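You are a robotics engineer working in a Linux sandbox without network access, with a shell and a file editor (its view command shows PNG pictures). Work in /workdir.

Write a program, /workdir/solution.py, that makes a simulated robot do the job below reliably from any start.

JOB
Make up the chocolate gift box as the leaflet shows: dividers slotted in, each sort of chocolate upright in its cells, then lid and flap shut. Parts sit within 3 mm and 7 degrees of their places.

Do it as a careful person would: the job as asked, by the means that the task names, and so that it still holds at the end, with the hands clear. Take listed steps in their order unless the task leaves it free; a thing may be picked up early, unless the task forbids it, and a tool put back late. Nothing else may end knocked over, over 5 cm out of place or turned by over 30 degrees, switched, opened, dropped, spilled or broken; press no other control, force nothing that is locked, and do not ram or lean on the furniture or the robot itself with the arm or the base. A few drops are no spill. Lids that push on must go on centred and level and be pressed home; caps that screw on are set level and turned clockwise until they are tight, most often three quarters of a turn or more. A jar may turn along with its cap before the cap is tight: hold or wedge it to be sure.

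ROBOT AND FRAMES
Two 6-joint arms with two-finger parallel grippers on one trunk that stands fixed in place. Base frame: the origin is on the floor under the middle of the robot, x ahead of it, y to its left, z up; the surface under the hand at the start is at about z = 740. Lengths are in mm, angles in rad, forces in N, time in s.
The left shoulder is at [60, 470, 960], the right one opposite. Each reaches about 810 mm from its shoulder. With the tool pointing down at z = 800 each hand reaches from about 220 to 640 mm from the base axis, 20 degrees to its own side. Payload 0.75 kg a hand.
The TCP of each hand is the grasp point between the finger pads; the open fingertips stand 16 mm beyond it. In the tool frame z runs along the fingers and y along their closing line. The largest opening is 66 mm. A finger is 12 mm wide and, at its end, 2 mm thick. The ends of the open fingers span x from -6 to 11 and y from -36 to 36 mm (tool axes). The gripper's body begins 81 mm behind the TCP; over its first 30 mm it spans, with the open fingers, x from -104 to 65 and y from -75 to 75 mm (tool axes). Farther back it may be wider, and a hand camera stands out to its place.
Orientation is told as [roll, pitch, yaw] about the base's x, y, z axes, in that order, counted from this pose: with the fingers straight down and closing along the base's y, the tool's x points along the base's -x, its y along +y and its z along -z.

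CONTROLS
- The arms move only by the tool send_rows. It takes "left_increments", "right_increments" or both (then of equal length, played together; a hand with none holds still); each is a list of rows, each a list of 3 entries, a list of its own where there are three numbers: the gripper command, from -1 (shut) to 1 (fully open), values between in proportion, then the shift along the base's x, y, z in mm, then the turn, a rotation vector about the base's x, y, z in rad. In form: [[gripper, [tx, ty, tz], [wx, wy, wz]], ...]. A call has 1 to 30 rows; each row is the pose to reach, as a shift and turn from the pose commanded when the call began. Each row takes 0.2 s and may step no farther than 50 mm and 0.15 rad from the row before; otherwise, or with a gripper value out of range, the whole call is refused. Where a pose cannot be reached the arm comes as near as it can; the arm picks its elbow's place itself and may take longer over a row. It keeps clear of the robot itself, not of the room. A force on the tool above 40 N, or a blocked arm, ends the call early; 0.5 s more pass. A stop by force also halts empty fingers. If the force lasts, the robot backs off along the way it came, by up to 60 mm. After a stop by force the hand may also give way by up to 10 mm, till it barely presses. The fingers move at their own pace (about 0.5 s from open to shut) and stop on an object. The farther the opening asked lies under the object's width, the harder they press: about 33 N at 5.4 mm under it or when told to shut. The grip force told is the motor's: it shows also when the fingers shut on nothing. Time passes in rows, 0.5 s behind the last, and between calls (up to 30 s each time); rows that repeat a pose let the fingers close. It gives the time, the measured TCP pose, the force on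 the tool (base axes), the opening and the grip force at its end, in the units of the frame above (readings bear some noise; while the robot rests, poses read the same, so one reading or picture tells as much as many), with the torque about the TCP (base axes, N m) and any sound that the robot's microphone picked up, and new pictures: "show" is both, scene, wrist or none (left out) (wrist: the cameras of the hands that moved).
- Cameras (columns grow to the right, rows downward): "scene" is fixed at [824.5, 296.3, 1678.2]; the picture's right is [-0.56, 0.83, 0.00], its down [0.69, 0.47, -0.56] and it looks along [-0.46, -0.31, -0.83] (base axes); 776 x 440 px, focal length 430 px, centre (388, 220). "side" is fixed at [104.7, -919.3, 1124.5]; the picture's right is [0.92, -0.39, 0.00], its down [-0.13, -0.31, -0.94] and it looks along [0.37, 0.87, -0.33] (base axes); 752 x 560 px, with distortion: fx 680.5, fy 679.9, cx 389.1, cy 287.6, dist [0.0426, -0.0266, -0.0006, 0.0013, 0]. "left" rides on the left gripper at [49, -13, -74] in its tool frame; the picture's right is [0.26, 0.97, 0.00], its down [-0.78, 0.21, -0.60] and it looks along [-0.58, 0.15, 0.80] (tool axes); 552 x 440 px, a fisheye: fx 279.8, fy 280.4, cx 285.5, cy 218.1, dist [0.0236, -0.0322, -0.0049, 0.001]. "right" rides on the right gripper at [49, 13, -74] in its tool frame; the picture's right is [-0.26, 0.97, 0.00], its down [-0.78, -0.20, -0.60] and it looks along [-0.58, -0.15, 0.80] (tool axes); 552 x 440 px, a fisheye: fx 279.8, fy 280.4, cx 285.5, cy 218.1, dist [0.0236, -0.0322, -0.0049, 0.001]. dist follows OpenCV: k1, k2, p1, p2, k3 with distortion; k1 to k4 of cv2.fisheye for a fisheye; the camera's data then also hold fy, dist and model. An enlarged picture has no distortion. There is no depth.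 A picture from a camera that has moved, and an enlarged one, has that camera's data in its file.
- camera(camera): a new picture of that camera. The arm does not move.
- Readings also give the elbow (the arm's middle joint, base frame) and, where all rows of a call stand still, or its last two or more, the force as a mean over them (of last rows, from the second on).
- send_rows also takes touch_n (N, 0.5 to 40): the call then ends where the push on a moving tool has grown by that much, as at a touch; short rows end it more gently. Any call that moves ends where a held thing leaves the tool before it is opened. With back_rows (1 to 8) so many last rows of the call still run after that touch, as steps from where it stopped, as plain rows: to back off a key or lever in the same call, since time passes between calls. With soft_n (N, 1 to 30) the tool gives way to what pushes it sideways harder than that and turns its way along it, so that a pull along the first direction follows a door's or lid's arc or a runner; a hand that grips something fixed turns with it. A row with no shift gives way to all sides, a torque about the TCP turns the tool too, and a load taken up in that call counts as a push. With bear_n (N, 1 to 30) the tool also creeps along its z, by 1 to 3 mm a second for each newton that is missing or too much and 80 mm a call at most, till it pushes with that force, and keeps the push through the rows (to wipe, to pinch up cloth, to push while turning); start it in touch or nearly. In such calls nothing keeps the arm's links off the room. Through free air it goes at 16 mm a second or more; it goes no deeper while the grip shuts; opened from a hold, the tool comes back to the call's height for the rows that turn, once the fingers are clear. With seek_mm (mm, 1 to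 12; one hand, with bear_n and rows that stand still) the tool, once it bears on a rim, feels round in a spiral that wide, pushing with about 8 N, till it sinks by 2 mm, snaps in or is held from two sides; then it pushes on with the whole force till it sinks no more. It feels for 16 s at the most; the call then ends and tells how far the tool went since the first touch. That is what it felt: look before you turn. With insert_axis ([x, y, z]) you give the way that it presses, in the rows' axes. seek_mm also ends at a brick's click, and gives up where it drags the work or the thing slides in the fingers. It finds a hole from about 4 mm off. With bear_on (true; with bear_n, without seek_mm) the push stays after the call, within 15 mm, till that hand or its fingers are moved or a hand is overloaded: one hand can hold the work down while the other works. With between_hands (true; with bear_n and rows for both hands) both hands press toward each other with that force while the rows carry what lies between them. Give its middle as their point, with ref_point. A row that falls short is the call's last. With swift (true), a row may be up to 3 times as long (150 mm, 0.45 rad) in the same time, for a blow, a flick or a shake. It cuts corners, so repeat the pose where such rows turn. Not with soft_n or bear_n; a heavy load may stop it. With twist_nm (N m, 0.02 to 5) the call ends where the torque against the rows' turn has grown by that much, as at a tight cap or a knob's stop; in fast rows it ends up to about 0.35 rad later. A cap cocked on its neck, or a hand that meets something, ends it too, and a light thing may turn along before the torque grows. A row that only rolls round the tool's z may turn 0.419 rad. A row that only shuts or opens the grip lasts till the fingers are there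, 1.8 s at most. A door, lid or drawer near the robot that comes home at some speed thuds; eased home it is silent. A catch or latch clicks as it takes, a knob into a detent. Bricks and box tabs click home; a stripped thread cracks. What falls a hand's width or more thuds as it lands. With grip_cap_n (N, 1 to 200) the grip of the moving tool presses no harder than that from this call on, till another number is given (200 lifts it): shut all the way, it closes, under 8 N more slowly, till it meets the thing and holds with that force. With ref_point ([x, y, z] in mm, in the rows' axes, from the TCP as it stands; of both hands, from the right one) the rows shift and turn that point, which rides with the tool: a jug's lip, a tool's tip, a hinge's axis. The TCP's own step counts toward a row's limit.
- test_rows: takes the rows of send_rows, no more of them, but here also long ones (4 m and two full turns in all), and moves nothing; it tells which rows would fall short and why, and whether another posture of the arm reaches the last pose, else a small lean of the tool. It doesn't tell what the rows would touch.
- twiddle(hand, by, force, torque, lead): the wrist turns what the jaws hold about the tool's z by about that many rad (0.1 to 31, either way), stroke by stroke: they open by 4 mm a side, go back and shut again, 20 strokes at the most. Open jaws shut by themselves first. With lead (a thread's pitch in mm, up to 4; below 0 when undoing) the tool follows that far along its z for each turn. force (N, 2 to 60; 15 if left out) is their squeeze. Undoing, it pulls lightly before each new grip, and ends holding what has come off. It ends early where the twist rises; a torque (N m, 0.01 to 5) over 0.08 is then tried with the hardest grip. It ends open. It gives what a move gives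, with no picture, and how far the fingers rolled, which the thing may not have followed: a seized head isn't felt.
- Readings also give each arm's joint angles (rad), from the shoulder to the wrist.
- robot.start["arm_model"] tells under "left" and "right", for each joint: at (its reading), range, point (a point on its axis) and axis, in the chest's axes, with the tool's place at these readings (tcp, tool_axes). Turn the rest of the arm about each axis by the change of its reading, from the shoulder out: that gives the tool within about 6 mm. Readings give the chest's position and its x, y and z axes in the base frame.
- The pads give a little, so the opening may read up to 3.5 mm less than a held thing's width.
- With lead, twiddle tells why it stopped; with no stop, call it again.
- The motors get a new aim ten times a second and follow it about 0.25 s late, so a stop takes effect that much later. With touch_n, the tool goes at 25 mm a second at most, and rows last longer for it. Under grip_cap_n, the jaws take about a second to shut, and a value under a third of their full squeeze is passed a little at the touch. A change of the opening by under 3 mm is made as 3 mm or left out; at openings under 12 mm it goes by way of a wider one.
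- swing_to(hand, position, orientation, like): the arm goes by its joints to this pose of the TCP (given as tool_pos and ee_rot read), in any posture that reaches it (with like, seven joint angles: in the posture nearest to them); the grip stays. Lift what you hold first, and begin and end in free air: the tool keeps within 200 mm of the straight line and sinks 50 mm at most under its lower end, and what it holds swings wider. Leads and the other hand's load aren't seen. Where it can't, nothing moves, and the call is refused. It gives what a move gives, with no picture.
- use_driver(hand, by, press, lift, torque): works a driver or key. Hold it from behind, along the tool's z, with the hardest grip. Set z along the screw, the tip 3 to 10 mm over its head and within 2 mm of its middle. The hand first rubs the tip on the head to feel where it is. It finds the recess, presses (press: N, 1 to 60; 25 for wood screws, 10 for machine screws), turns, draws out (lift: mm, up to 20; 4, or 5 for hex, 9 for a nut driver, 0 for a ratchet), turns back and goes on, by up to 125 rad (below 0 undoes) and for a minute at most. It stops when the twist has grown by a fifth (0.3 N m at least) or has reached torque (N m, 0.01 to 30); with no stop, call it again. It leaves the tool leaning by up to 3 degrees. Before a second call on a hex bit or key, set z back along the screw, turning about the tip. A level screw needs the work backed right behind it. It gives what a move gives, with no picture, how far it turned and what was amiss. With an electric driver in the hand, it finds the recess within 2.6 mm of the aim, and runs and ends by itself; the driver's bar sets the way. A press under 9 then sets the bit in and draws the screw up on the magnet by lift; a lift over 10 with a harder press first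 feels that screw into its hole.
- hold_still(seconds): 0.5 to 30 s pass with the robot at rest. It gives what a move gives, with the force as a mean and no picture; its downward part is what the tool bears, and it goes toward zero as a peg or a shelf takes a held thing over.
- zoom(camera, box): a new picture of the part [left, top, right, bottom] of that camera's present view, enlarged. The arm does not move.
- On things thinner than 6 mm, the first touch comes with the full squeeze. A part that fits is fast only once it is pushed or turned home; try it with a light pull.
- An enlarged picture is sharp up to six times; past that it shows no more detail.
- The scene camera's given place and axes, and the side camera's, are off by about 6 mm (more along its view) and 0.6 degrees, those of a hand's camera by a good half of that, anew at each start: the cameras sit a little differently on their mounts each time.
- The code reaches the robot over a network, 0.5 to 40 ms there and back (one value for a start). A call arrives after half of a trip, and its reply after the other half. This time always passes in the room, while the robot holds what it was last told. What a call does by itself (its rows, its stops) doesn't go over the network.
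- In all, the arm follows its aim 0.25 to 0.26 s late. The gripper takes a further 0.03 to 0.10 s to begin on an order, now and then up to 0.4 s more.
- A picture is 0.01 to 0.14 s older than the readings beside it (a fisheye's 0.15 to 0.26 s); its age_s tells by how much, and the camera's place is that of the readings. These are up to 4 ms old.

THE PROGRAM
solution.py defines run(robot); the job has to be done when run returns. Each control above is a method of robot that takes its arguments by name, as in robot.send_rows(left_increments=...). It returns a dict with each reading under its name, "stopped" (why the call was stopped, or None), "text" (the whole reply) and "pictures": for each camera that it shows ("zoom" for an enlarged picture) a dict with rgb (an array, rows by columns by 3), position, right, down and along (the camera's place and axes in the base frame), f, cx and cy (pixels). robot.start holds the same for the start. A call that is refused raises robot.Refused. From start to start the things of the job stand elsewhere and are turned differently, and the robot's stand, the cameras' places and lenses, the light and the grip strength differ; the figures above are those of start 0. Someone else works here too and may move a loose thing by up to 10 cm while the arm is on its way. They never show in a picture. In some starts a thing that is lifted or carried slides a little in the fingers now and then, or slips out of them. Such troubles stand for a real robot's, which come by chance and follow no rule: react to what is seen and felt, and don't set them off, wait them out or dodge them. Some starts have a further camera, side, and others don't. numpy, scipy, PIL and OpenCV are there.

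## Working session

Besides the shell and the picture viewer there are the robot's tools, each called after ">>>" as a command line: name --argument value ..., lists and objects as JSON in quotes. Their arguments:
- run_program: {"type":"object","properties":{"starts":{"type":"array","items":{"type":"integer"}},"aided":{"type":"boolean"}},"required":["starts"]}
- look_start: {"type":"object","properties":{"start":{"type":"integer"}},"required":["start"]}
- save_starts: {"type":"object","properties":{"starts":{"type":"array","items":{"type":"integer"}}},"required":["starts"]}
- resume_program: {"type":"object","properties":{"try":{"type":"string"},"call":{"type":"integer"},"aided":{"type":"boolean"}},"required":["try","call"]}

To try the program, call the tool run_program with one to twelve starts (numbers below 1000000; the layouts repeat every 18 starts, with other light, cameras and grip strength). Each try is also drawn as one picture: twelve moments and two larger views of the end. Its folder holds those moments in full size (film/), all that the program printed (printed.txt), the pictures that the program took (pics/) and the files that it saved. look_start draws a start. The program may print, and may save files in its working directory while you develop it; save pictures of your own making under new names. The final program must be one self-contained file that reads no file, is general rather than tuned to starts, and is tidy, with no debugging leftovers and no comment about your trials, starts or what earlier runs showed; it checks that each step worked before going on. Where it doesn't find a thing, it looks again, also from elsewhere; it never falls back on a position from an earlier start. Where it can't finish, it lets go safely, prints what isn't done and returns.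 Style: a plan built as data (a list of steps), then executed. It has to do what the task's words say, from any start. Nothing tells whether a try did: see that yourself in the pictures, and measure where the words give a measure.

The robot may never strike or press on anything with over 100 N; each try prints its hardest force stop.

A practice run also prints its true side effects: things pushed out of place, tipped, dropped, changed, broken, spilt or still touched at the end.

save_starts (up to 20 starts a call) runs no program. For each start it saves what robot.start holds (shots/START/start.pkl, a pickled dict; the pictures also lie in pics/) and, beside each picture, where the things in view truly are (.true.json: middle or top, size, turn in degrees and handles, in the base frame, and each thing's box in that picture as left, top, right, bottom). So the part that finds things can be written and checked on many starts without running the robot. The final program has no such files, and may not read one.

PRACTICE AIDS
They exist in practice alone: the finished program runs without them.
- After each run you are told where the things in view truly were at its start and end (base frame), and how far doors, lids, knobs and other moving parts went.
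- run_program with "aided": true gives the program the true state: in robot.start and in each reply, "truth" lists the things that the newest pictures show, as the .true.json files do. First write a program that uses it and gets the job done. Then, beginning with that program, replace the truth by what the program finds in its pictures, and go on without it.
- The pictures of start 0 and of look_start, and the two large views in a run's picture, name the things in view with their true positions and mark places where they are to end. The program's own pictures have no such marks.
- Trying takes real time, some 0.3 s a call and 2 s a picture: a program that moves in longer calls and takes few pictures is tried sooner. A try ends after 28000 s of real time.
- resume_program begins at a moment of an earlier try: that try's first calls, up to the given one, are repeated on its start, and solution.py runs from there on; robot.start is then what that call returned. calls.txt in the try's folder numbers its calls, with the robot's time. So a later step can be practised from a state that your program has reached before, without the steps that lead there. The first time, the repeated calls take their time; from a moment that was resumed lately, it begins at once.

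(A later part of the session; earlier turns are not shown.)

```bash
cd /workdir; cat src/n_stock.py src/z_run.py
```

```text
# ------------------------------------------------------------------ chocolates that have fallen into the box

LEANING = [about(2, yaw) @ about(1, tilt) for yaw in np.radians(np.arange(0, 360, 30)) for tilt in (0.85, 2.2)]
# How a stray may rest: the height of its support, its postures, the doubt in its height and tilt, and a handicap.
IN_CELL, PROPPED, PERCHED = (FLOOR, POSTURES, 0.1, 0.05, 0), (FLOOR, LEANING, 0.1, 0.12, 0.2), (LINER_TOP, POSTURES, 1.5, 0.12, 0.2)


def nearest_cell(point):
    """The cell that is nearest to a point of the box, and the level way from there to its middle."""
    ways = [(place - point) * [1, 1, 0] for _, place in CELLS]
    cell = int(norm(ways, axis=1).argmin())
    return cell, ways[cell]


def view_of_box(work, hand, off=6.0):
    """A view of the box, posed so that the box stands in it just where it is known to be."""
    view = work.look_at_box(hand)
    seen = work.see_box(view, off)
    view.pose = work.bench.box @ inv(seen) @ view.pose
    return view


def rank_strays(bench, view, point, rest):
    """The chocolates that may rest so, in line of sight with a point of the box: (merit, chocolate) pairs."""
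    def possible(each):
        cell, way = nearest_cell(carry(inv(bench.box), each.middle))
        return abs(way).max() < 10.5 if support == FLOOR else cell in bench.packed or abs(way).max() > 5

    support, postures, height, tilt, handicap = rest
    middle = view.ground(view.spot(carry(bench.box, point)), TABLE + support + RADIUS)
    view = view.without(bench.covers(bench.box, view.pose[:3, 3], middle))
    bare = view.without([carry(bench.box @ each.pose, each.hull(1.5)) for each in bench.packed.values()])
    rivals = rank_chocolates(view, rest_guesses([middle - RADIUS * UP], postures), 11, height, tilt, support == FLOOR)
    return [(merit - handicap, each) for merit, each in rivals if possible(each) and well_coloured(bare, each)]


def find_strays(bench, view):
    """The chocolates that a view from above shows out of place in the box, the surest first."""
    places = [*product([place for cell, (_, place) in enumerate(CELLS) if cell not in bench.packed], [IN_CELL, PROPPED]),
              *product(product(range(-70, 71, 20), range(-50, 51, 20), [LINER_TOP]), [PERCHED])]
    view, strays = view.hazed(), []
    rivals = [rival for place, rest in places for rival in rank_strays(bench, view, place + RADIUS * UP, rest)]
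    while likeliest(rivals):
        strays.append(likeliest(rivals))
        sight = unit(strays[-1].middle - view.pose[:3, 3])
        rivals = [(merit, each) for merit, each in rivals if norm(np.cross(each.middle - strays[-1].middle, sight)) > 17]
    dbg("   strays", *[f"{each.sort}{carry(inv(bench.box), each.middle).round()}{round(np.degrees(np.arccos(each.axis[2])))}" for each in strays])
    return strays


def see_stray(work, hand, chocolate):
    """Looks straight down on a chocolate in the box, and corrects what is known of it."""
    bench, middle = work.bench, carry(inv(work.bench.box), chocolate.middle)
    work.park(work.other(hand))
    hand.opening = OPEN
    work.travel(hand, work.viewpoint(hand, chocolate.middle, 160, azimuth=yaw_of(bench.box) + np.pi / 2))
    view = view_of_box(work, hand).hazed()
    found = likeliest([rival for rest in (IN_CELL, PROPPED, PERCHED) for rival in rank_strays(bench, view, middle, rest)])
    if found is None:
        raise Trouble(f"the {chocolate.sort} chocolate isn't where it was")
    chocolate.sort, chocolate.pose = found.sort, found.pose
    if found.sort == "star" and found.axis[2] > 0.9 and face_score(view, colour_evidence(view), found) < 0:
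        chocolate.pose = found.pose @ frame(about(0, np.pi), HEIGHT["star"] * UP)      # its sole may be cream too
    dbg("   stray", found.sort, carry(inv(bench.box), found.middle), found.axis @ bench.box[:3, :3], truth_near(hand, found.middle))


def chords(chocolate, tools, above):
    """The middle and the length of what the pads would close on, so far above the fingertips."""
    steps, top = np.arange(-20, 20.1, 0.5), HEIGHT[chocolate.sort]
    radii, heights = np.transpose([(RADIUS, 0), (RADIUS, top - 4), (RADIUS - 2, top - 0.3)])
    points = carry(inv(chocolate.pose) @ tools, [[x, y, TIP - above] for x in (-4, 0, 4) for y in steps])
    inside = norm(points[..., :2], axis=-1) < np.interp(points[..., 2], heights, radii, left=0, right=0)
    inside = inside.reshape(len(tools), 3, -1).any(1)
    return inside @ steps / np.maximum(inside.sum(1), 1), inside.sum(1) / 2


def pinches(chocolate):
    """Ways to pinch a chocolate from above: tool poses, the widths that they meet, and how these taper upward."""
    sides = 24 if abs(chocolate.axis[2]) > 0.7 else 4
    spins = np.arctan2(chocolate.axis[1], chocolate.axis[0]) + np.arange(sides) * 2 * np.pi / sides
    turns = np.array([tool_turn(spin, lean) @ about(0, cant) for spin in spins
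                      for lean, cant in ((0, 0), (-0.25, 0), (0.25, 0), (0, -0.13), (0, 0.13))])
    tools = np.vstack([frame(turns, chocolate.middle + high * UP) @ flat(aside, 0, -TIP)
                       for high in np.arange(0, 10.6, 1.5) for aside in (-3, 0, 3)])
    (middles, widths), (_, higher_up) = chords(chocolate, tools, 0), chords(chocolate, tools, 4.5)
    tools, some = shifted(tools, middles[:, None] * tools[:, :3, 1]), widths > 16
    return tools[some], np.maximum(widths, higher_up)[some], np.maximum(widths - higher_up, 0)[some]


def plan_pinch(work, chocolate, most_taper):
    """The best pinch whose fingertips stay inside the cell or well over the dividers, so that they can't catch one.

    Returns the hand, the tool pose, the opening, the width that it meets, and whether it can bear the chocolate.
    """
    box, options = work.bench.box, []
    place = CELLS[nearest_cell(carry(inv(box), chocolate.middle))[0]][1]
    tools, widths, tapers = pinches(chocolate)
    firm, aside = tapers < most_taper, carry(tools, [TIP * UP])[:, 0] - chocolate.middle
    base = 4 * ~firm + tapers / 4 + 6 * np.arccos(-tools[:, 2, 2]) + norm(aside[:, :2], axis=1) / 6 + aside[:, 2] / 5
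    for hand, opening in product(work.hands, np.arange(22, 39, 1.5)):
        tips = carry(inv(box) @ tools, [[x, side * (opening / 2 + 1.7), TIP] for x in (-5, 5) for side in (-1, 1)])
        safe = ((abs(tips - place)[..., :2].max(2) < PITCH / 2 - SKIN) | (tips[..., 2] > LINER_TOP + 3.5)).all(1)
        able = np.flatnonzero(safe & (opening > widths + firm + 0.4) & (opening < widths + 11))
        if len(able):
            cost = (base[able] + 3 * np.maximum(1 - (opening - widths[able]) / 6, 0) ** 2
                    + work.rate(hand, tools[able], gripper_balls(opening), [chocolate, "hand"], least=-0.3, ample=2.5))
            best = able[cost.argmin()]
            options.append((cost.min(), hand, tools[best], opening, widths[best], firm[best]))
    cost, *pinch = min(options, key=lambda option: option[0], default=[np.inf])
    if not np.isfinite(cost):
        raise Trouble(f"the fingers have no room to pinch the {chocolate.sort} chocolate")
    dbg("   pinch", round(cost, 1), pinch[0].name, pinch[1][:3, 3] + TIP * pinch[1][:3, 2] - chocolate.middle, pinch[1][:3, 2], 'along', abs(pinch[1][:3, 1] @ chocolate.axis).round(1), *pinch[2:])
    return pinch


def pick_stray(work, chocolate):
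    """Picks a chocolate out of the box. While the fingers get only its crest, they draw it to the middle of its cell."""
    bench = work.bench
    for most_taper in (5.7, 5.7, 7.7, 7.7):
        see_stray(work, work.right, chocolate)
        hand, tool, opening, width, firm = plan_pinch(work, chocolate, most_taper)
        grip, (_, way) = inv(bench.box) @ tool, nearest_cell(carry(inv(bench.box), chocolate.middle))
        work.park(work.other(hand))
        hand.opening = opening
        work.travel(hand, shifted(tool, 34 * UP))
        box = work.see_box(work.look_at_box(hand))
        hand.settle(box @ shifted(grip, 11 * UP), across=0.7, along=2, tries=7)
        hand.settle(box @ grip, across=0.8, along=0.8, tries=3, leeway=LEEWAY)
        reached = hand.error(box @ grip)[:2].max() < 2
        hand.grip(0 if firm else width - 3, cap=5, rows=9)
        dbg("   pinched", hand.width, reached, hand.error(box @ grip))
        if firm and reached and abs(hand.width + 0.8 - width) < 2.6:
            lift_chocolate(work, hand, chocolate, inv(tool) @ chocolate.pose, 42)
            return hand, (box[2, 3] - TABLE) * UP
        if hand.width > 12:
            draw_pinched(hand, box @ grip, box[:3, :3] @ way)
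        release_in_cell(hand)
    raise Trouble(f"the {chocolate.sort} chocolate can't be pinched")


# ------------------------------------------------------------------ taking stock

def look_into_box(work, hand, attempt=0):
    """A view from straight above the open box."""
    box, (dx, dy) = work.bench.box, sidestep(attempt) / 2
    work.park(work.other(hand))
    hand.opening = OPEN
    work.travel(hand, work.viewpoint(hand, carry(box, [dx, dy + 10, 20]), 215, 0.12, yaw_of(box) + np.pi / 2 + dy / 50))
    return view_of_box(work, hand, 10)


def review_cells(work, view):
    """Notes anew which cells are filled as they should be; returns the chocolates in the box that are out of place."""
    for cell in range(len(CELLS)):
        note_cell(work.bench, cell, see_in_cell(work, view, work.bench.box, cell))
    return find_strays(work.bench, view)


def inspect_box(work):
    """Checks every chocolate once more, and sets right what is amiss."""
    bench, hand = work.bench, work.right
    pack_chocolate(work, len(CELLS))
    view = look_into_box(work, hand)
    for cell, offset in enumerate([see_in_cell(work, view, bench.box, cell) for cell in range(len(CELLS))]):
        if offset is None or norm(offset) > OFF_CENTRE + 0.2:
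            work.park(work.other(hand))
            work.travel(hand, work.viewpoint(hand, carry(bench.box, CELLS[cell][1]), 150, azimuth=yaw_of(bench.box) + np.pi / 2))
            settle_cell(work, hand, cell)


def put_down(work, hand):
    """Lowers what the hand holds on to the table, as it hangs, and lets go."""
    if hand.held != "box":
        lowest = (carry(hand.pose, hand.balls()[:, :3])[:, 2] - hand.balls()[:, 3]).min()
        load = carry(hand.pose @ hand.hold, hand.held_balls[:, :3].mean(0))
        goal = shifted(hand.pose, free_spots(work, hand)[0] - [*load[:2], lowest])
        work.travel(hand, shifted(goal, 25 * UP))
    else:
        work.bench.box = levelled(hand.pose @ hand.hold)
        goal = work.bench.box @ inv(hand.hold)
    hand.settle(goal, across=4, along=2, angle=0.06, tries=2)
    work.let_go(hand, hand.width + 14, 42)


def free_hands(work, keep_divider):
    """Gets both hands clear of the things; a divider may stay in the hand, as it can't stand on its own."""
    for hand in work.hands:
        if hand.held is not None and hand.width < (18 if isinstance(hand.held, Chocolate) else 0.6):
            hand.take(None)
        if hand.held == "box":
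            put_down(work, hand)
        if hand.held is None and hand.stalled:
            release_in_cell(hand)
        if clearance(work.bench.obstacles(), hand.pose[None], hand.balls())[0] < 10:
            hand.move(hand.pose_at(work.raised(hand, hand.pose, hand.pose[2, 3] + 36)), step=8, learn=False)
    for hand in sorted(work.hands, key=lambda hand: -hand.pose[2, 3]):
        if hand.held is not None and not (keep_divider and isinstance(hand.held, Divider)):
            put_down(work, hand)
        work.park(hand)


def take_stock(work, attempt):
    """After trouble, finds out anew where everything is."""
    bench = work.bench
    free_hands(work, keep_divider=True)
    if not bench.boards:
        return
    if len(bench.packed) == len(CELLS) and bench.lid < LID_OPEN:
        return see_lid(work, work.right)
    stood = bench.box
    try:
        view = look_into_box(work, work.right, attempt - 1)
    except Trouble:
        work.find_box()
        view = look_into_box(work, work.right)
    if work.left.held is None:
        strays = review_cells(work, view) if len(bench.seated) == len(SLOTS) else []
        survey(work, attempt)
        bench.chocolates = (strays + bench.chocolates)[:len(CELLS) - len(bench.packed)]
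    if norm((bench.box - stood)[:2, 3]) > 30 and not bench.filled:
        draw_box_near(work)


# ------------------------------------------------------------------ the plan

@dataclass
class Step:
    """An action checks its own result, and raises Trouble where it is amiss."""
    name: str
    action: object
    arguments: tuple = ()
    attempts: int = 6


PLAN = [Step("measure the fingers", Worker.measure_fingers, attempts=2),
        Step("find the box", Worker.find_box, attempts=2),
        Step("calibrate the arms", Worker.calibrate, attempts=3),
        Step("survey the table", survey),
        Step("draw the box near", draw_box_near),
        *[Step(f"slot in divider {slot + 1} ({kind})", seat_divider, (slot,)) for slot, (kind, _) in enumerate(SLOTS)],
        *[Step(f"pack chocolate {count}", pack_chocolate, (count,)) for count in range(1, len(CELLS) + 1)],
        Step("inspect the box", inspect_box),
        Step("shut the lid", shut_lid, attempts=4),
        Step("shut the flap", shut_flap, attempts=3)]


def perform(work, step):
    """Tries a step, taking stock after each failure; tells whether it was done."""
    for attempt in range(step.attempts):
        try:
            if attempt:
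                take_stock(work, attempt)
            step.action(work, *step.arguments)
            return True
        except Exception as trouble:
            print(f"{step.name}: {trouble}")
    return False


def run(robot):
    work, undone = Worker(robot), list(PLAN)
    while undone and perform(work, undone[0]):
        undone.pop(0)
    try:
        free_hands(work, keep_divider=False)
    except Exception as trouble:
        print(f"the hands could not be cleared: {trouble}")
    print("Not done: " + ", ".join(step.name for step in undone) if undone else "The box is made up and shut.")
```

```bash
cd /workdir; cat src/a_base.py src/b_arm.py src/f_hand.py
```

```text
"""Makes up the chocolate gift box: dividers, chocolates, lid and flap.

The arms are soft and their readings are some millimetres and degrees off, so every
fine move is steered by fitting models of the parts to the hand cameras' pictures.
Lengths are in mm, angles in rad, and poses are 4 x 4 matrices.
"""
from contextlib import suppress
from copy import copy
from dataclasses import dataclass, field
from functools import cached_property, lru_cache
from itertools import product

import cv2
import numpy as np
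from numpy.linalg import inv, norm
from scipy import ndimage
from scipy.optimize import least_squares
from scipy.spatial.transform import Rotation

TABLE = 740.0
UP = np.array([0.0, 0.0, 1.0])


class Trouble(Exception):
    """A step did not work out; the message says what was seen."""


# ------------------------------------------------------------------ geometry

def turn(vector):
    return cv2.Rodrigues(np.asarray(vector, float))[0]


def turn_of(matrix):
    return Rotation.from_matrix(matrix).as_rotvec()


def frame(rotation=np.eye(3), origin=(0, 0, 0)):
    pose = np.zeros(rotation.shape[:-2] + (4, 4))
    pose[..., :3, :3], pose[..., :3, 3], pose[..., 3, 3] = rotation, origin, 1
    return pose


def flat(x, y, z, yaw=0.0):
    return frame(turn([0, 0, yaw]), [x, y, z])


def nudge(six):
    return frame(turn(six[3:]), six[:3])


def six_of(pose):
    return np.r_[pose[:3, 3], turn_of(pose[:3, :3])]


def shifted(pose, shift):
    return frame(pose[..., :3, :3], pose[..., :3, 3] + shift)


def carry(pose, points):
    """Points moved by a pose, or by each of a stack of poses."""
    origin = pose[:3, 3] if pose.ndim == 2 else pose[:, None, :3, 3]
    return np.asarray(points, float) @ pose[..., :3, :3].swapaxes(-1, -2) + origin


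def unit(vector):
    vector = np.asarray(vector, float)
    return vector / np.maximum(norm(vector, axis=-1, keepdims=True), 1e-9)


def yaw_of(pose):
    return np.arctan2(pose[1, 0], pose[0, 0])


def levelled(pose, height=TABLE):
    return flat(pose[0, 3], pose[1, 3], height, yaw_of(pose))


def wrap(angle, period=2 * np.pi):
    return (angle + period / 2) % period - period / 2


def angle_between(a, b):
    return np.arccos(np.clip(unit(a) @ unit(b), -1, 1))


def turn_onto(a, b):
    """The shortest rotation that takes direction a to direction b."""
    axis = np.cross(a, b)
    if norm(axis) < 1e-9:
        axis = np.cross(a, [0.6, 0.8, 0.0])
    return turn(unit(axis) * angle_between(a, b))


def tool_turn(yaw, pitch=0.0):
    """Fingers down, looking along yaw; a positive pitch leans the wrist toward the camera's side."""
    return turn([0, 0, yaw]) @ turn([0, -pitch, 0]) @ np.diag([-1.0, 1.0, -1.0])


# ------------------------------------------------------------------ arms

UPPER_ARM, FOREARM, HAND, ELBOW_SET = 305.9, 299.6, 199.6, 0.1974
FLANGE = np.array([[0.0, 0, 1], [0, 1, 0], [-1, 0, 0]])
JOINT_LOW = np.array([-1.9, -1.0, 0.62, -1.9, 0.25, -2.95])
JOINT_HIGH = np.array([1.9, 1.19, 2.75, 1.9, 2.12, 2.95])
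LEEWAY = np.array([6, 14, 12, 6, 10, 8]) * 1e-3     # how far friction alone may seem to change a joint's sag
OPEN = 66.0


def about(axis, angles):
    """Rotations about the x, y or z axis."""
    matrix = np.zeros(np.shape(angles) + (3, 3))
    a, b = (axis + 1) % 3, (axis + 2) % 3
    matrix[..., axis, axis] = 1
    matrix[..., a, a] = matrix[..., b, b] = np.cos(angles)
    matrix[..., b, a], matrix[..., a, b] = np.sin(angles), -np.sin(angles)
    return matrix


def forward(shoulder, joints):
    """The tool pose for six joint angles (or for a stack of them)."""
    q = np.moveaxis(joints, -1, 0)
    upper, fore = about(2, q[0]) @ about(1, q[1] + ELBOW_SET), about(2, q[0]) @ about(1, q[1] + q[2] - np.pi / 2)
    rotation = fore @ about(0, q[3]) @ about(1, q[4]) @ about(0, q[5]) @ FLANGE
    return frame(rotation, shoulder + UPPER_ARM * upper[..., 2] + FOREARM * fore[..., 0] + HAND * rotation[..., 2])


def inverse(shoulder, pose):
    """Joint angles for a tool pose (or a stack of poses), elbow up."""
    w = pose[..., :3, 3] - HAND * pose[..., :3, 2] - shoulder
    waist, level, far = np.arctan2(w[..., 1], w[..., 0]), norm(w[..., :2], axis=-1), norm(w, axis=-1)
    upper = np.arctan2(level, w[..., 2]) - np.arccos(
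        np.clip((UPPER_ARM ** 2 + far ** 2 - FOREARM ** 2) / (2 * UPPER_ARM * far), -1, 1))
    bend = np.arccos(np.clip((far ** 2 - UPPER_ARM ** 2 - FOREARM ** 2) / (2 * UPPER_ARM * FOREARM), -1, 1))
    fore = about(2, waist) @ about(1, upper + bend - np.pi / 2)
    m = fore.swapaxes(-1, -2) @ pose[..., :3, :3] @ FLANGE.T
    return np.stack([waist, upper - ELBOW_SET, bend + ELBOW_SET, np.arctan2(m[..., 1, 0], -m[..., 2, 0]),
                     np.arccos(np.clip(m[..., 0, 0], -1, 1)), np.arctan2(m[..., 0, 1], m[..., 0, 2])], -1)


def subdivide(start, goal, step=49.0, angle=0.148):
    """Poses along the straight way from start to goal, in steps that a row allows."""
    shift, swing = goal[:3, 3] - start[:3, 3], turn_of(goal[:3, :3] @ start[:3, :3].T)
    count = int(np.ceil(max(norm(shift) / step, norm(swing) / angle, 1e-3)))
    return [frame(turn(swing * k / count) @ start[:3, :3], start[:3, 3] + shift * k / count)
            for k in range(1, count + 1)]


class Arm:
    """One arm. Poses are best estimates of the true ones; joint friction is made up for."""

    def __init__(self, robot, name):
        self.robot, self.name = robot, name
        self.side = 1 if name == "left" else -1
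        self.shoulder = np.add(robot.start["arm_model"][name]["point"][1], robot.start["chest position"])
        self.bias = np.zeros(6)                                 # true joints less read joints
        self.sag = np.array([0, 18, 11, 0, 0, 0]) * 1e-3        # read less commanded, mid-friction
        self.band = np.array([5, 13, 6, 2, 2, 4]) * 1e-3        # half the friction band
        self.last_way = np.zeros(6)
        self.opening, self.cap, self.clicked = OPEN, 200, False
        self.note(robot.start)
        self.command, self.adrift = self.read, True             # adrift: the command is only guessed

    def note(self, reply):
        rotation = Rotation.from_euler("xyz", reply[self.name + "_ee_rot"]).as_matrix() @ tool_turn(0)
        self.read = frame(rotation, reply[self.name + "_tool_pos"])
        self.joints = inverse(self.shoulder, self.read)
        self.width, self.force = reply[self.name + "_width"], reply[self.name + "_gripper_force"]
        self.clicked |= "click" in reply.get("text", "")
        self.reply = reply

    @property
    def pose(self):
        return self.pose_at(self.joints)

    def pose_at(self, joints):
        return forward(self.shoulder, joints + self.bias)

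    def joints_for(self, pose):
        return inverse(self.shoulder, pose) - self.bias

    def slack(self, pose):
        """How far the joints stay from their limits; below zero the pose is out of reach."""
        q = self.joints_for(pose)
        return np.minimum(q - JOINT_LOW, JOINT_HIGH - q).min(-1)

    def play(self, commands, **options):
        """Sends commanded poses as rows."""
        grip = float(np.clip(2 * self.opening / OPEN - 1, -1, 1))
        while commands:
            rows = []
            for pose in commands[:30]:
                swing = turn_of(pose[:3, :3] @ self.command[:3, :3].T)
                if rows and (norm(swing) > 2.6 or norm(swing - rows[-1][2]) > 0.1495):
                    break
                rows.append([grip, (pose[:3, 3] - self.command[:3, 3]).tolist(), swing.tolist()])
            self.note(self.robot.send_rows(**{self.name + "_increments": rows}, **options))
            if self.reply["stopped"] or "out of reach" in self.reply["text"]:
                self.command, self.adrift = forward(self.shoulder, self.joints - self.sag), True
                self.last_way[:] = 0
                raise Trouble(f"the {self.name} arm stopped: {self.reply['stopped'] or 'out of reach'}")
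            self.command, commands = commands[len(rows) - 1], commands[len(rows):]

    def anchor(self):
        """In free air, sets the robot's own command to a known pose."""
        pose = forward(self.shoulder, self.joints - self.sag)
        angles = Rotation.from_matrix(pose[:3, :3] @ tool_turn(0)).as_euler("xyz")
        self.note(self.robot.swing_to(hand=self.name, position=pose[:3, 3].tolist(), orientation=angles.tolist(),
                                      like=list(self.reply[self.name + "_joint angles"])))
        self.command, self.adrift = pose, False

    def follow(self, path, learn=True, still=6e-4):
        """Runs through joint positions, each joint leading by its friction."""
        began, before = self.joints, self.joints
        commands = [self.command]
        way = np.zeros(6)
        for index, q in enumerate(path):
            way = np.where(abs(q - before) > still, np.sign(q - before), way)
            goals = [q - self.sag + way * self.band]
            if index == 0 and len(path) > 1:
                goals.insert(0, before - self.sag + 0.8 * way * self.band)
            for goal in goals:
                commands += subdivide(commands[-1], forward(self.shoulder, goal))
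            before = q
        self.play(commands[1:] + commands[-1:] * 3)         # rest, as pictures lag behind the readings
        if learn:
            missed = np.clip(self.joints - path[-1], -0.02, 0.02) * (way != 0)
            reversed_nearby = (way * self.last_way < 0) & (abs(path[-1] - began).max() < 0.1)
            wider = np.clip(self.band - 0.15 * missed * way * reversed_nearby, 0.001, 0.02) - self.band
            self.band += wider
            self.sag += np.where(abs(missed) > 0.008, 0.8, [0.6, 0.6, 0.5, 0.5, 0.25, 0.5]) * missed
        self.last_way = np.where(way != 0, way, self.last_way)

    def move(self, *goals, step=12.0, learn=True):
        """Goes along straight ways through the goals."""
        poses = [self.pose]
        for goal in goals:
            poses += subdivide(poses[-1], goal, step, step / 200)
        path = self.joints_for(np.array(poses[1:]))
        if (path < JOINT_LOW - 0.09).any() or (path > JOINT_HIGH + [0, 0.03, 0, 0, 0.07, 0.09]).any():
            raise Trouble(f"the {self.name} arm can't reach there")
        self.follow(path, learn)

    def error(self, goal):
        """How far the hand is from a pose: across the fingers, along them, and in angle."""
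        six = six_of(inv(goal) @ self.pose)
        return np.array([norm(six[:2] + 20 * six[4:2:-1] * [1, -1]), abs(six[2]), norm(six[3:])])

    def settle(self, goal, across=1.0, along=1.5, angle=0.03, tries=4, leeway=np.inf):
        """Moves, then corrects until the readings agree with the goal; the later tries ask for less.

        Where the hand may be held up, a small leeway keeps the corrections from building up a push.
        """
        bounds = self.sag - leeway, self.sag + leeway
        for tried in range(tries):
            if (self.error(goal) < np.multiply([across, along, angle], max(1, 0.6 + 0.14 * tried))).all():
                break
            self.move(goal)
            self.sag = np.clip(self.sag, *bounds)

    def grip(self, opening, cap=None, rows=3):
        self.opening = opening
        options = {}
        if cap is not None and cap != self.cap:
            self.cap, options = cap, {"grip_cap_n": cap}
        rest, read = forward(self.shoulder, self.joints - self.sag), self.read
        try:
            self.play(subdivide(self.command, rest) + [rest] * (rows - 1), **options)
        except Trouble:
            if "left the tool" not in str(self.reply["stopped"]):
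                raise
            self.command = read                 # a thing slid away from the closing fingers, which ends a call
            self.play(subdivide(self.command, rest) + [rest] * (rows - 1))

    @property
    def stalled(self):
        """Whether the fingers press on something, inward or outward."""
        return not -3 < self.width - self.opening < 0.7 and self.force > 1.5


# ------------------------------------------------------------------ hands

TIP = 16.0
# A finger's cross sections: z, then its span along x, then its span outward from the opening.
FINGER = np.array([[TIP, -5, 5, 0, 1.7], [-4, -12.1, 8.7, 2, 11.3], [-22, -17, 15, 3.5, 20],
                   [-42, -23, 21, 5, 32], [-80, -23, 21, 5, 30]])
# The rest of the gripper as balls (centre, radius): rail, camera, rear block, housing.
BODY = np.array([[x, y, -96, 16] for x in (-10, 10) for y in range(-62, 63, 31)]
                + [[58, -13, -86, 20], [58, 13, -86, 20], [35, 0, -105, 22], [-48, 0, -112, 22]]
                + [[x, y, z, 18] for x, z in ((-82, -112), (-108, -128), (-92, -145)) for y in (-9, 9)]
                + [[0, 0, z, 42] for z in (-140, -175, -210)], float)
BODY_BLOCKS = np.array([[[-24, -75, -115], [24, 75, -80]], [[20, -28, -115], [76, 28, -70]],
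                        [[-126, -26, -160], [-30, 26, -95]], [[-42, -42, -260], [42, 42, -115]]], float)
CLEAR_VIEW = unit([-0.12, 0, 1])        # the middle of what the camera sees past the fingers


def finger_corners(side, opening, sections):
    return np.array([[x, side * (opening / 2 + y), z] for z, x0, x1, y0, y1 in sections
                     for x in (x0, x1) for y in (y0, y1)])


def block_corners(block):
    return np.array(list(product(*block.T)))


@lru_cache(64)
def finger_balls(opening):
    """The fingers as points on the outer edges of their ends, and as balls farther back."""
    balls = []
    for side, z in product((-1, 1), (*range(16, 1, -1), -1, -6, -13, -22, -36, -52)):
        x0, x1, y0, y1 = (np.interp(-z, -FINGER[:, 0], column) for column in FINGER.T[1:])
        radius = (y1 - y0) / 2 * (z < 0)
        balls += [[x, side * (opening / 2 + y1 - radius), z, radius]
                  for x in np.linspace(x0 + 0.7 * radius, x1 - 0.7 * radius, 3 if z < 0 or z % 3 == 1 else 2)]
    return np.array(balls)


def gripper_balls(opening):
    """The gripper, with a margin round its body."""
    return np.vstack([finger_balls(opening), BODY + [0, 0, 0, 3]])


def balls_along(lines, radius, spacing):
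    points = solid([], [], lines, spacing).points
    return np.c_[np.vstack([points, *lines]), np.full(len(points) + sum(map(len, lines)), radius)]


def camera_pose(picture):
    u, _, v = np.linalg.svd(np.stack([picture[axis] for axis in ("right", "down", "along")], 1))
    return frame(u @ v, picture["position"])


class Hand(Arm):
    """An arm with its gripper and camera."""

    def __init__(self, robot, name):
        super().__init__(robot, name)
        picture = robot.start["pictures"][name]
        self.lens = inv(self.read) @ camera_pose(picture)           # the camera in the tool
        self.fisheye = picture["f"], np.array([picture["cx"], picture["cy"]]), picture["rgb"].shape[1::-1]
        self.tint = np.zeros(2)                                     # the table's colour in this camera
        self.doubt = 0.0                                            # how far it may be from where it is thought to be
        self.take(None)

    def take(self, thing, pose=None, balls=np.zeros((0, 4))):
        """Notes what the hand holds, its pose in the tool, and its shape as balls."""
        self.held, self.hold, self.held_balls = thing, pose, balls

    def balls(self, opening=None):
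        load = [] if self.held is None else [np.c_[carry(self.hold, self.held_balls[:, :3]), self.held_balls[:, 3]]]
        return np.vstack([finger_balls(self.width if opening is None else opening), BODY, *load]) + [0, 0, 0, self.doubt]

    def blocks(self, pose):
        """The gripper as obstacles for the other hand."""
        wide = self.width / 2 + 32
        return [(pose, block, False) for block in (*BODY_BLOCKS, np.array([[-23, -wide, -80], [21, wide, TIP]]))]

    def shapes(self):
        """The gripper as convex pieces, in the tool's frame."""
        return ([finger_corners(side, self.width, FINGER[k:k + 2]) for side in (-1, 1) for k in range(len(FINGER) - 1)]
                + [block_corners(block) for block in BODY_BLOCKS])

    def look(self, points):
        """An enlarged picture that holds as much of these points as the camera sees."""
        seen = carry(inv(self.pose @ self.lens), points)
        window = np.clip(seen[:, :2] / np.maximum(seen[:, 2:], 1), [-1.05, -1.3], [1.05, 0.75])
        corners = np.array(list(product(*np.transpose([window.min(0) - 0.03, window.max(0) + 0.03]))))
        focal, centre, size = self.fisheye
        far = np.maximum(norm(corners, axis=1, keepdims=True), 1e-6)
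        corners = (corners / far * np.arctan(far) * focal + centre).reshape(2, 2, 2)
        low, high = [corners[0, :, 0].max(), corners[:, 0, 1].max()], [corners[1, :, 0].min(), corners[:, 1, 1].min()]
        half = np.maximum(np.subtract(high, low) / 2, 30)
        middle = np.clip(np.add(low, high) / 2, half, size - half)
        reply = self.robot.zoom(camera=self.name, box=np.r_[middle - half, middle + half].round().tolist())
        view = View(reply["pictures"]["zoom"], self.pose @ self.lens, self.tint)
        for shape in self.shapes()[:9]:
            view.hide(carry(inv(self.lens), shape))
        view.hidden = cv2.dilate(view.hidden, np.ones((5, 5), np.uint8))
        return view

    def find_lens(self):
        """Measures where the camera sits, from the outline of the open fingertips."""
        view = self.look(carry(self.pose, [[x, y, 10] for x in (-25, 25) for y in (-60, 60)]))

        def find(poses, reach):
            tips = [outline(view, poses[0], finger_corners(side, self.width, FINGER[:2])) for side in (-1, 1)]
            points, pixels, normals = map(np.vstack, zip(*tips))
            free = points[:, 2] > FINGER[1, 0] + 0.01
            return [find_edges(view, view.light, points[free], pixels[free], normals[free], reach, 0.06)]

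        def place(x):
            return [inv(shifted(self.lens, x))]

        shift, _, found = fit(place, find, [5, 5, 5], [40, 30] + narrowing(25))
        if share_agreeing(found, place(shift)) < 0.6:
            raise Trouble(f"the {self.name} fingertips don't stand out in the picture")
        self.lens = shifted(self.lens, shift)

    def find_tint(self, view):
        """Measures the table's colour: it is the bluest thing around, the box apart."""
        x, y, _ = np.moveaxis(view.plan(TABLE), -1, 0)
        around = (x > 220) & (x < 560) & (abs(y) < 400) & (view.hidden == 0) & (view.tone < 0.25) & (view.light > 0.55)
        bluest = around & (view.tone > np.percentile(view.tone[around], 70))
        self.tint = self.tint + np.median(view.chroma[bluest], 0)
```

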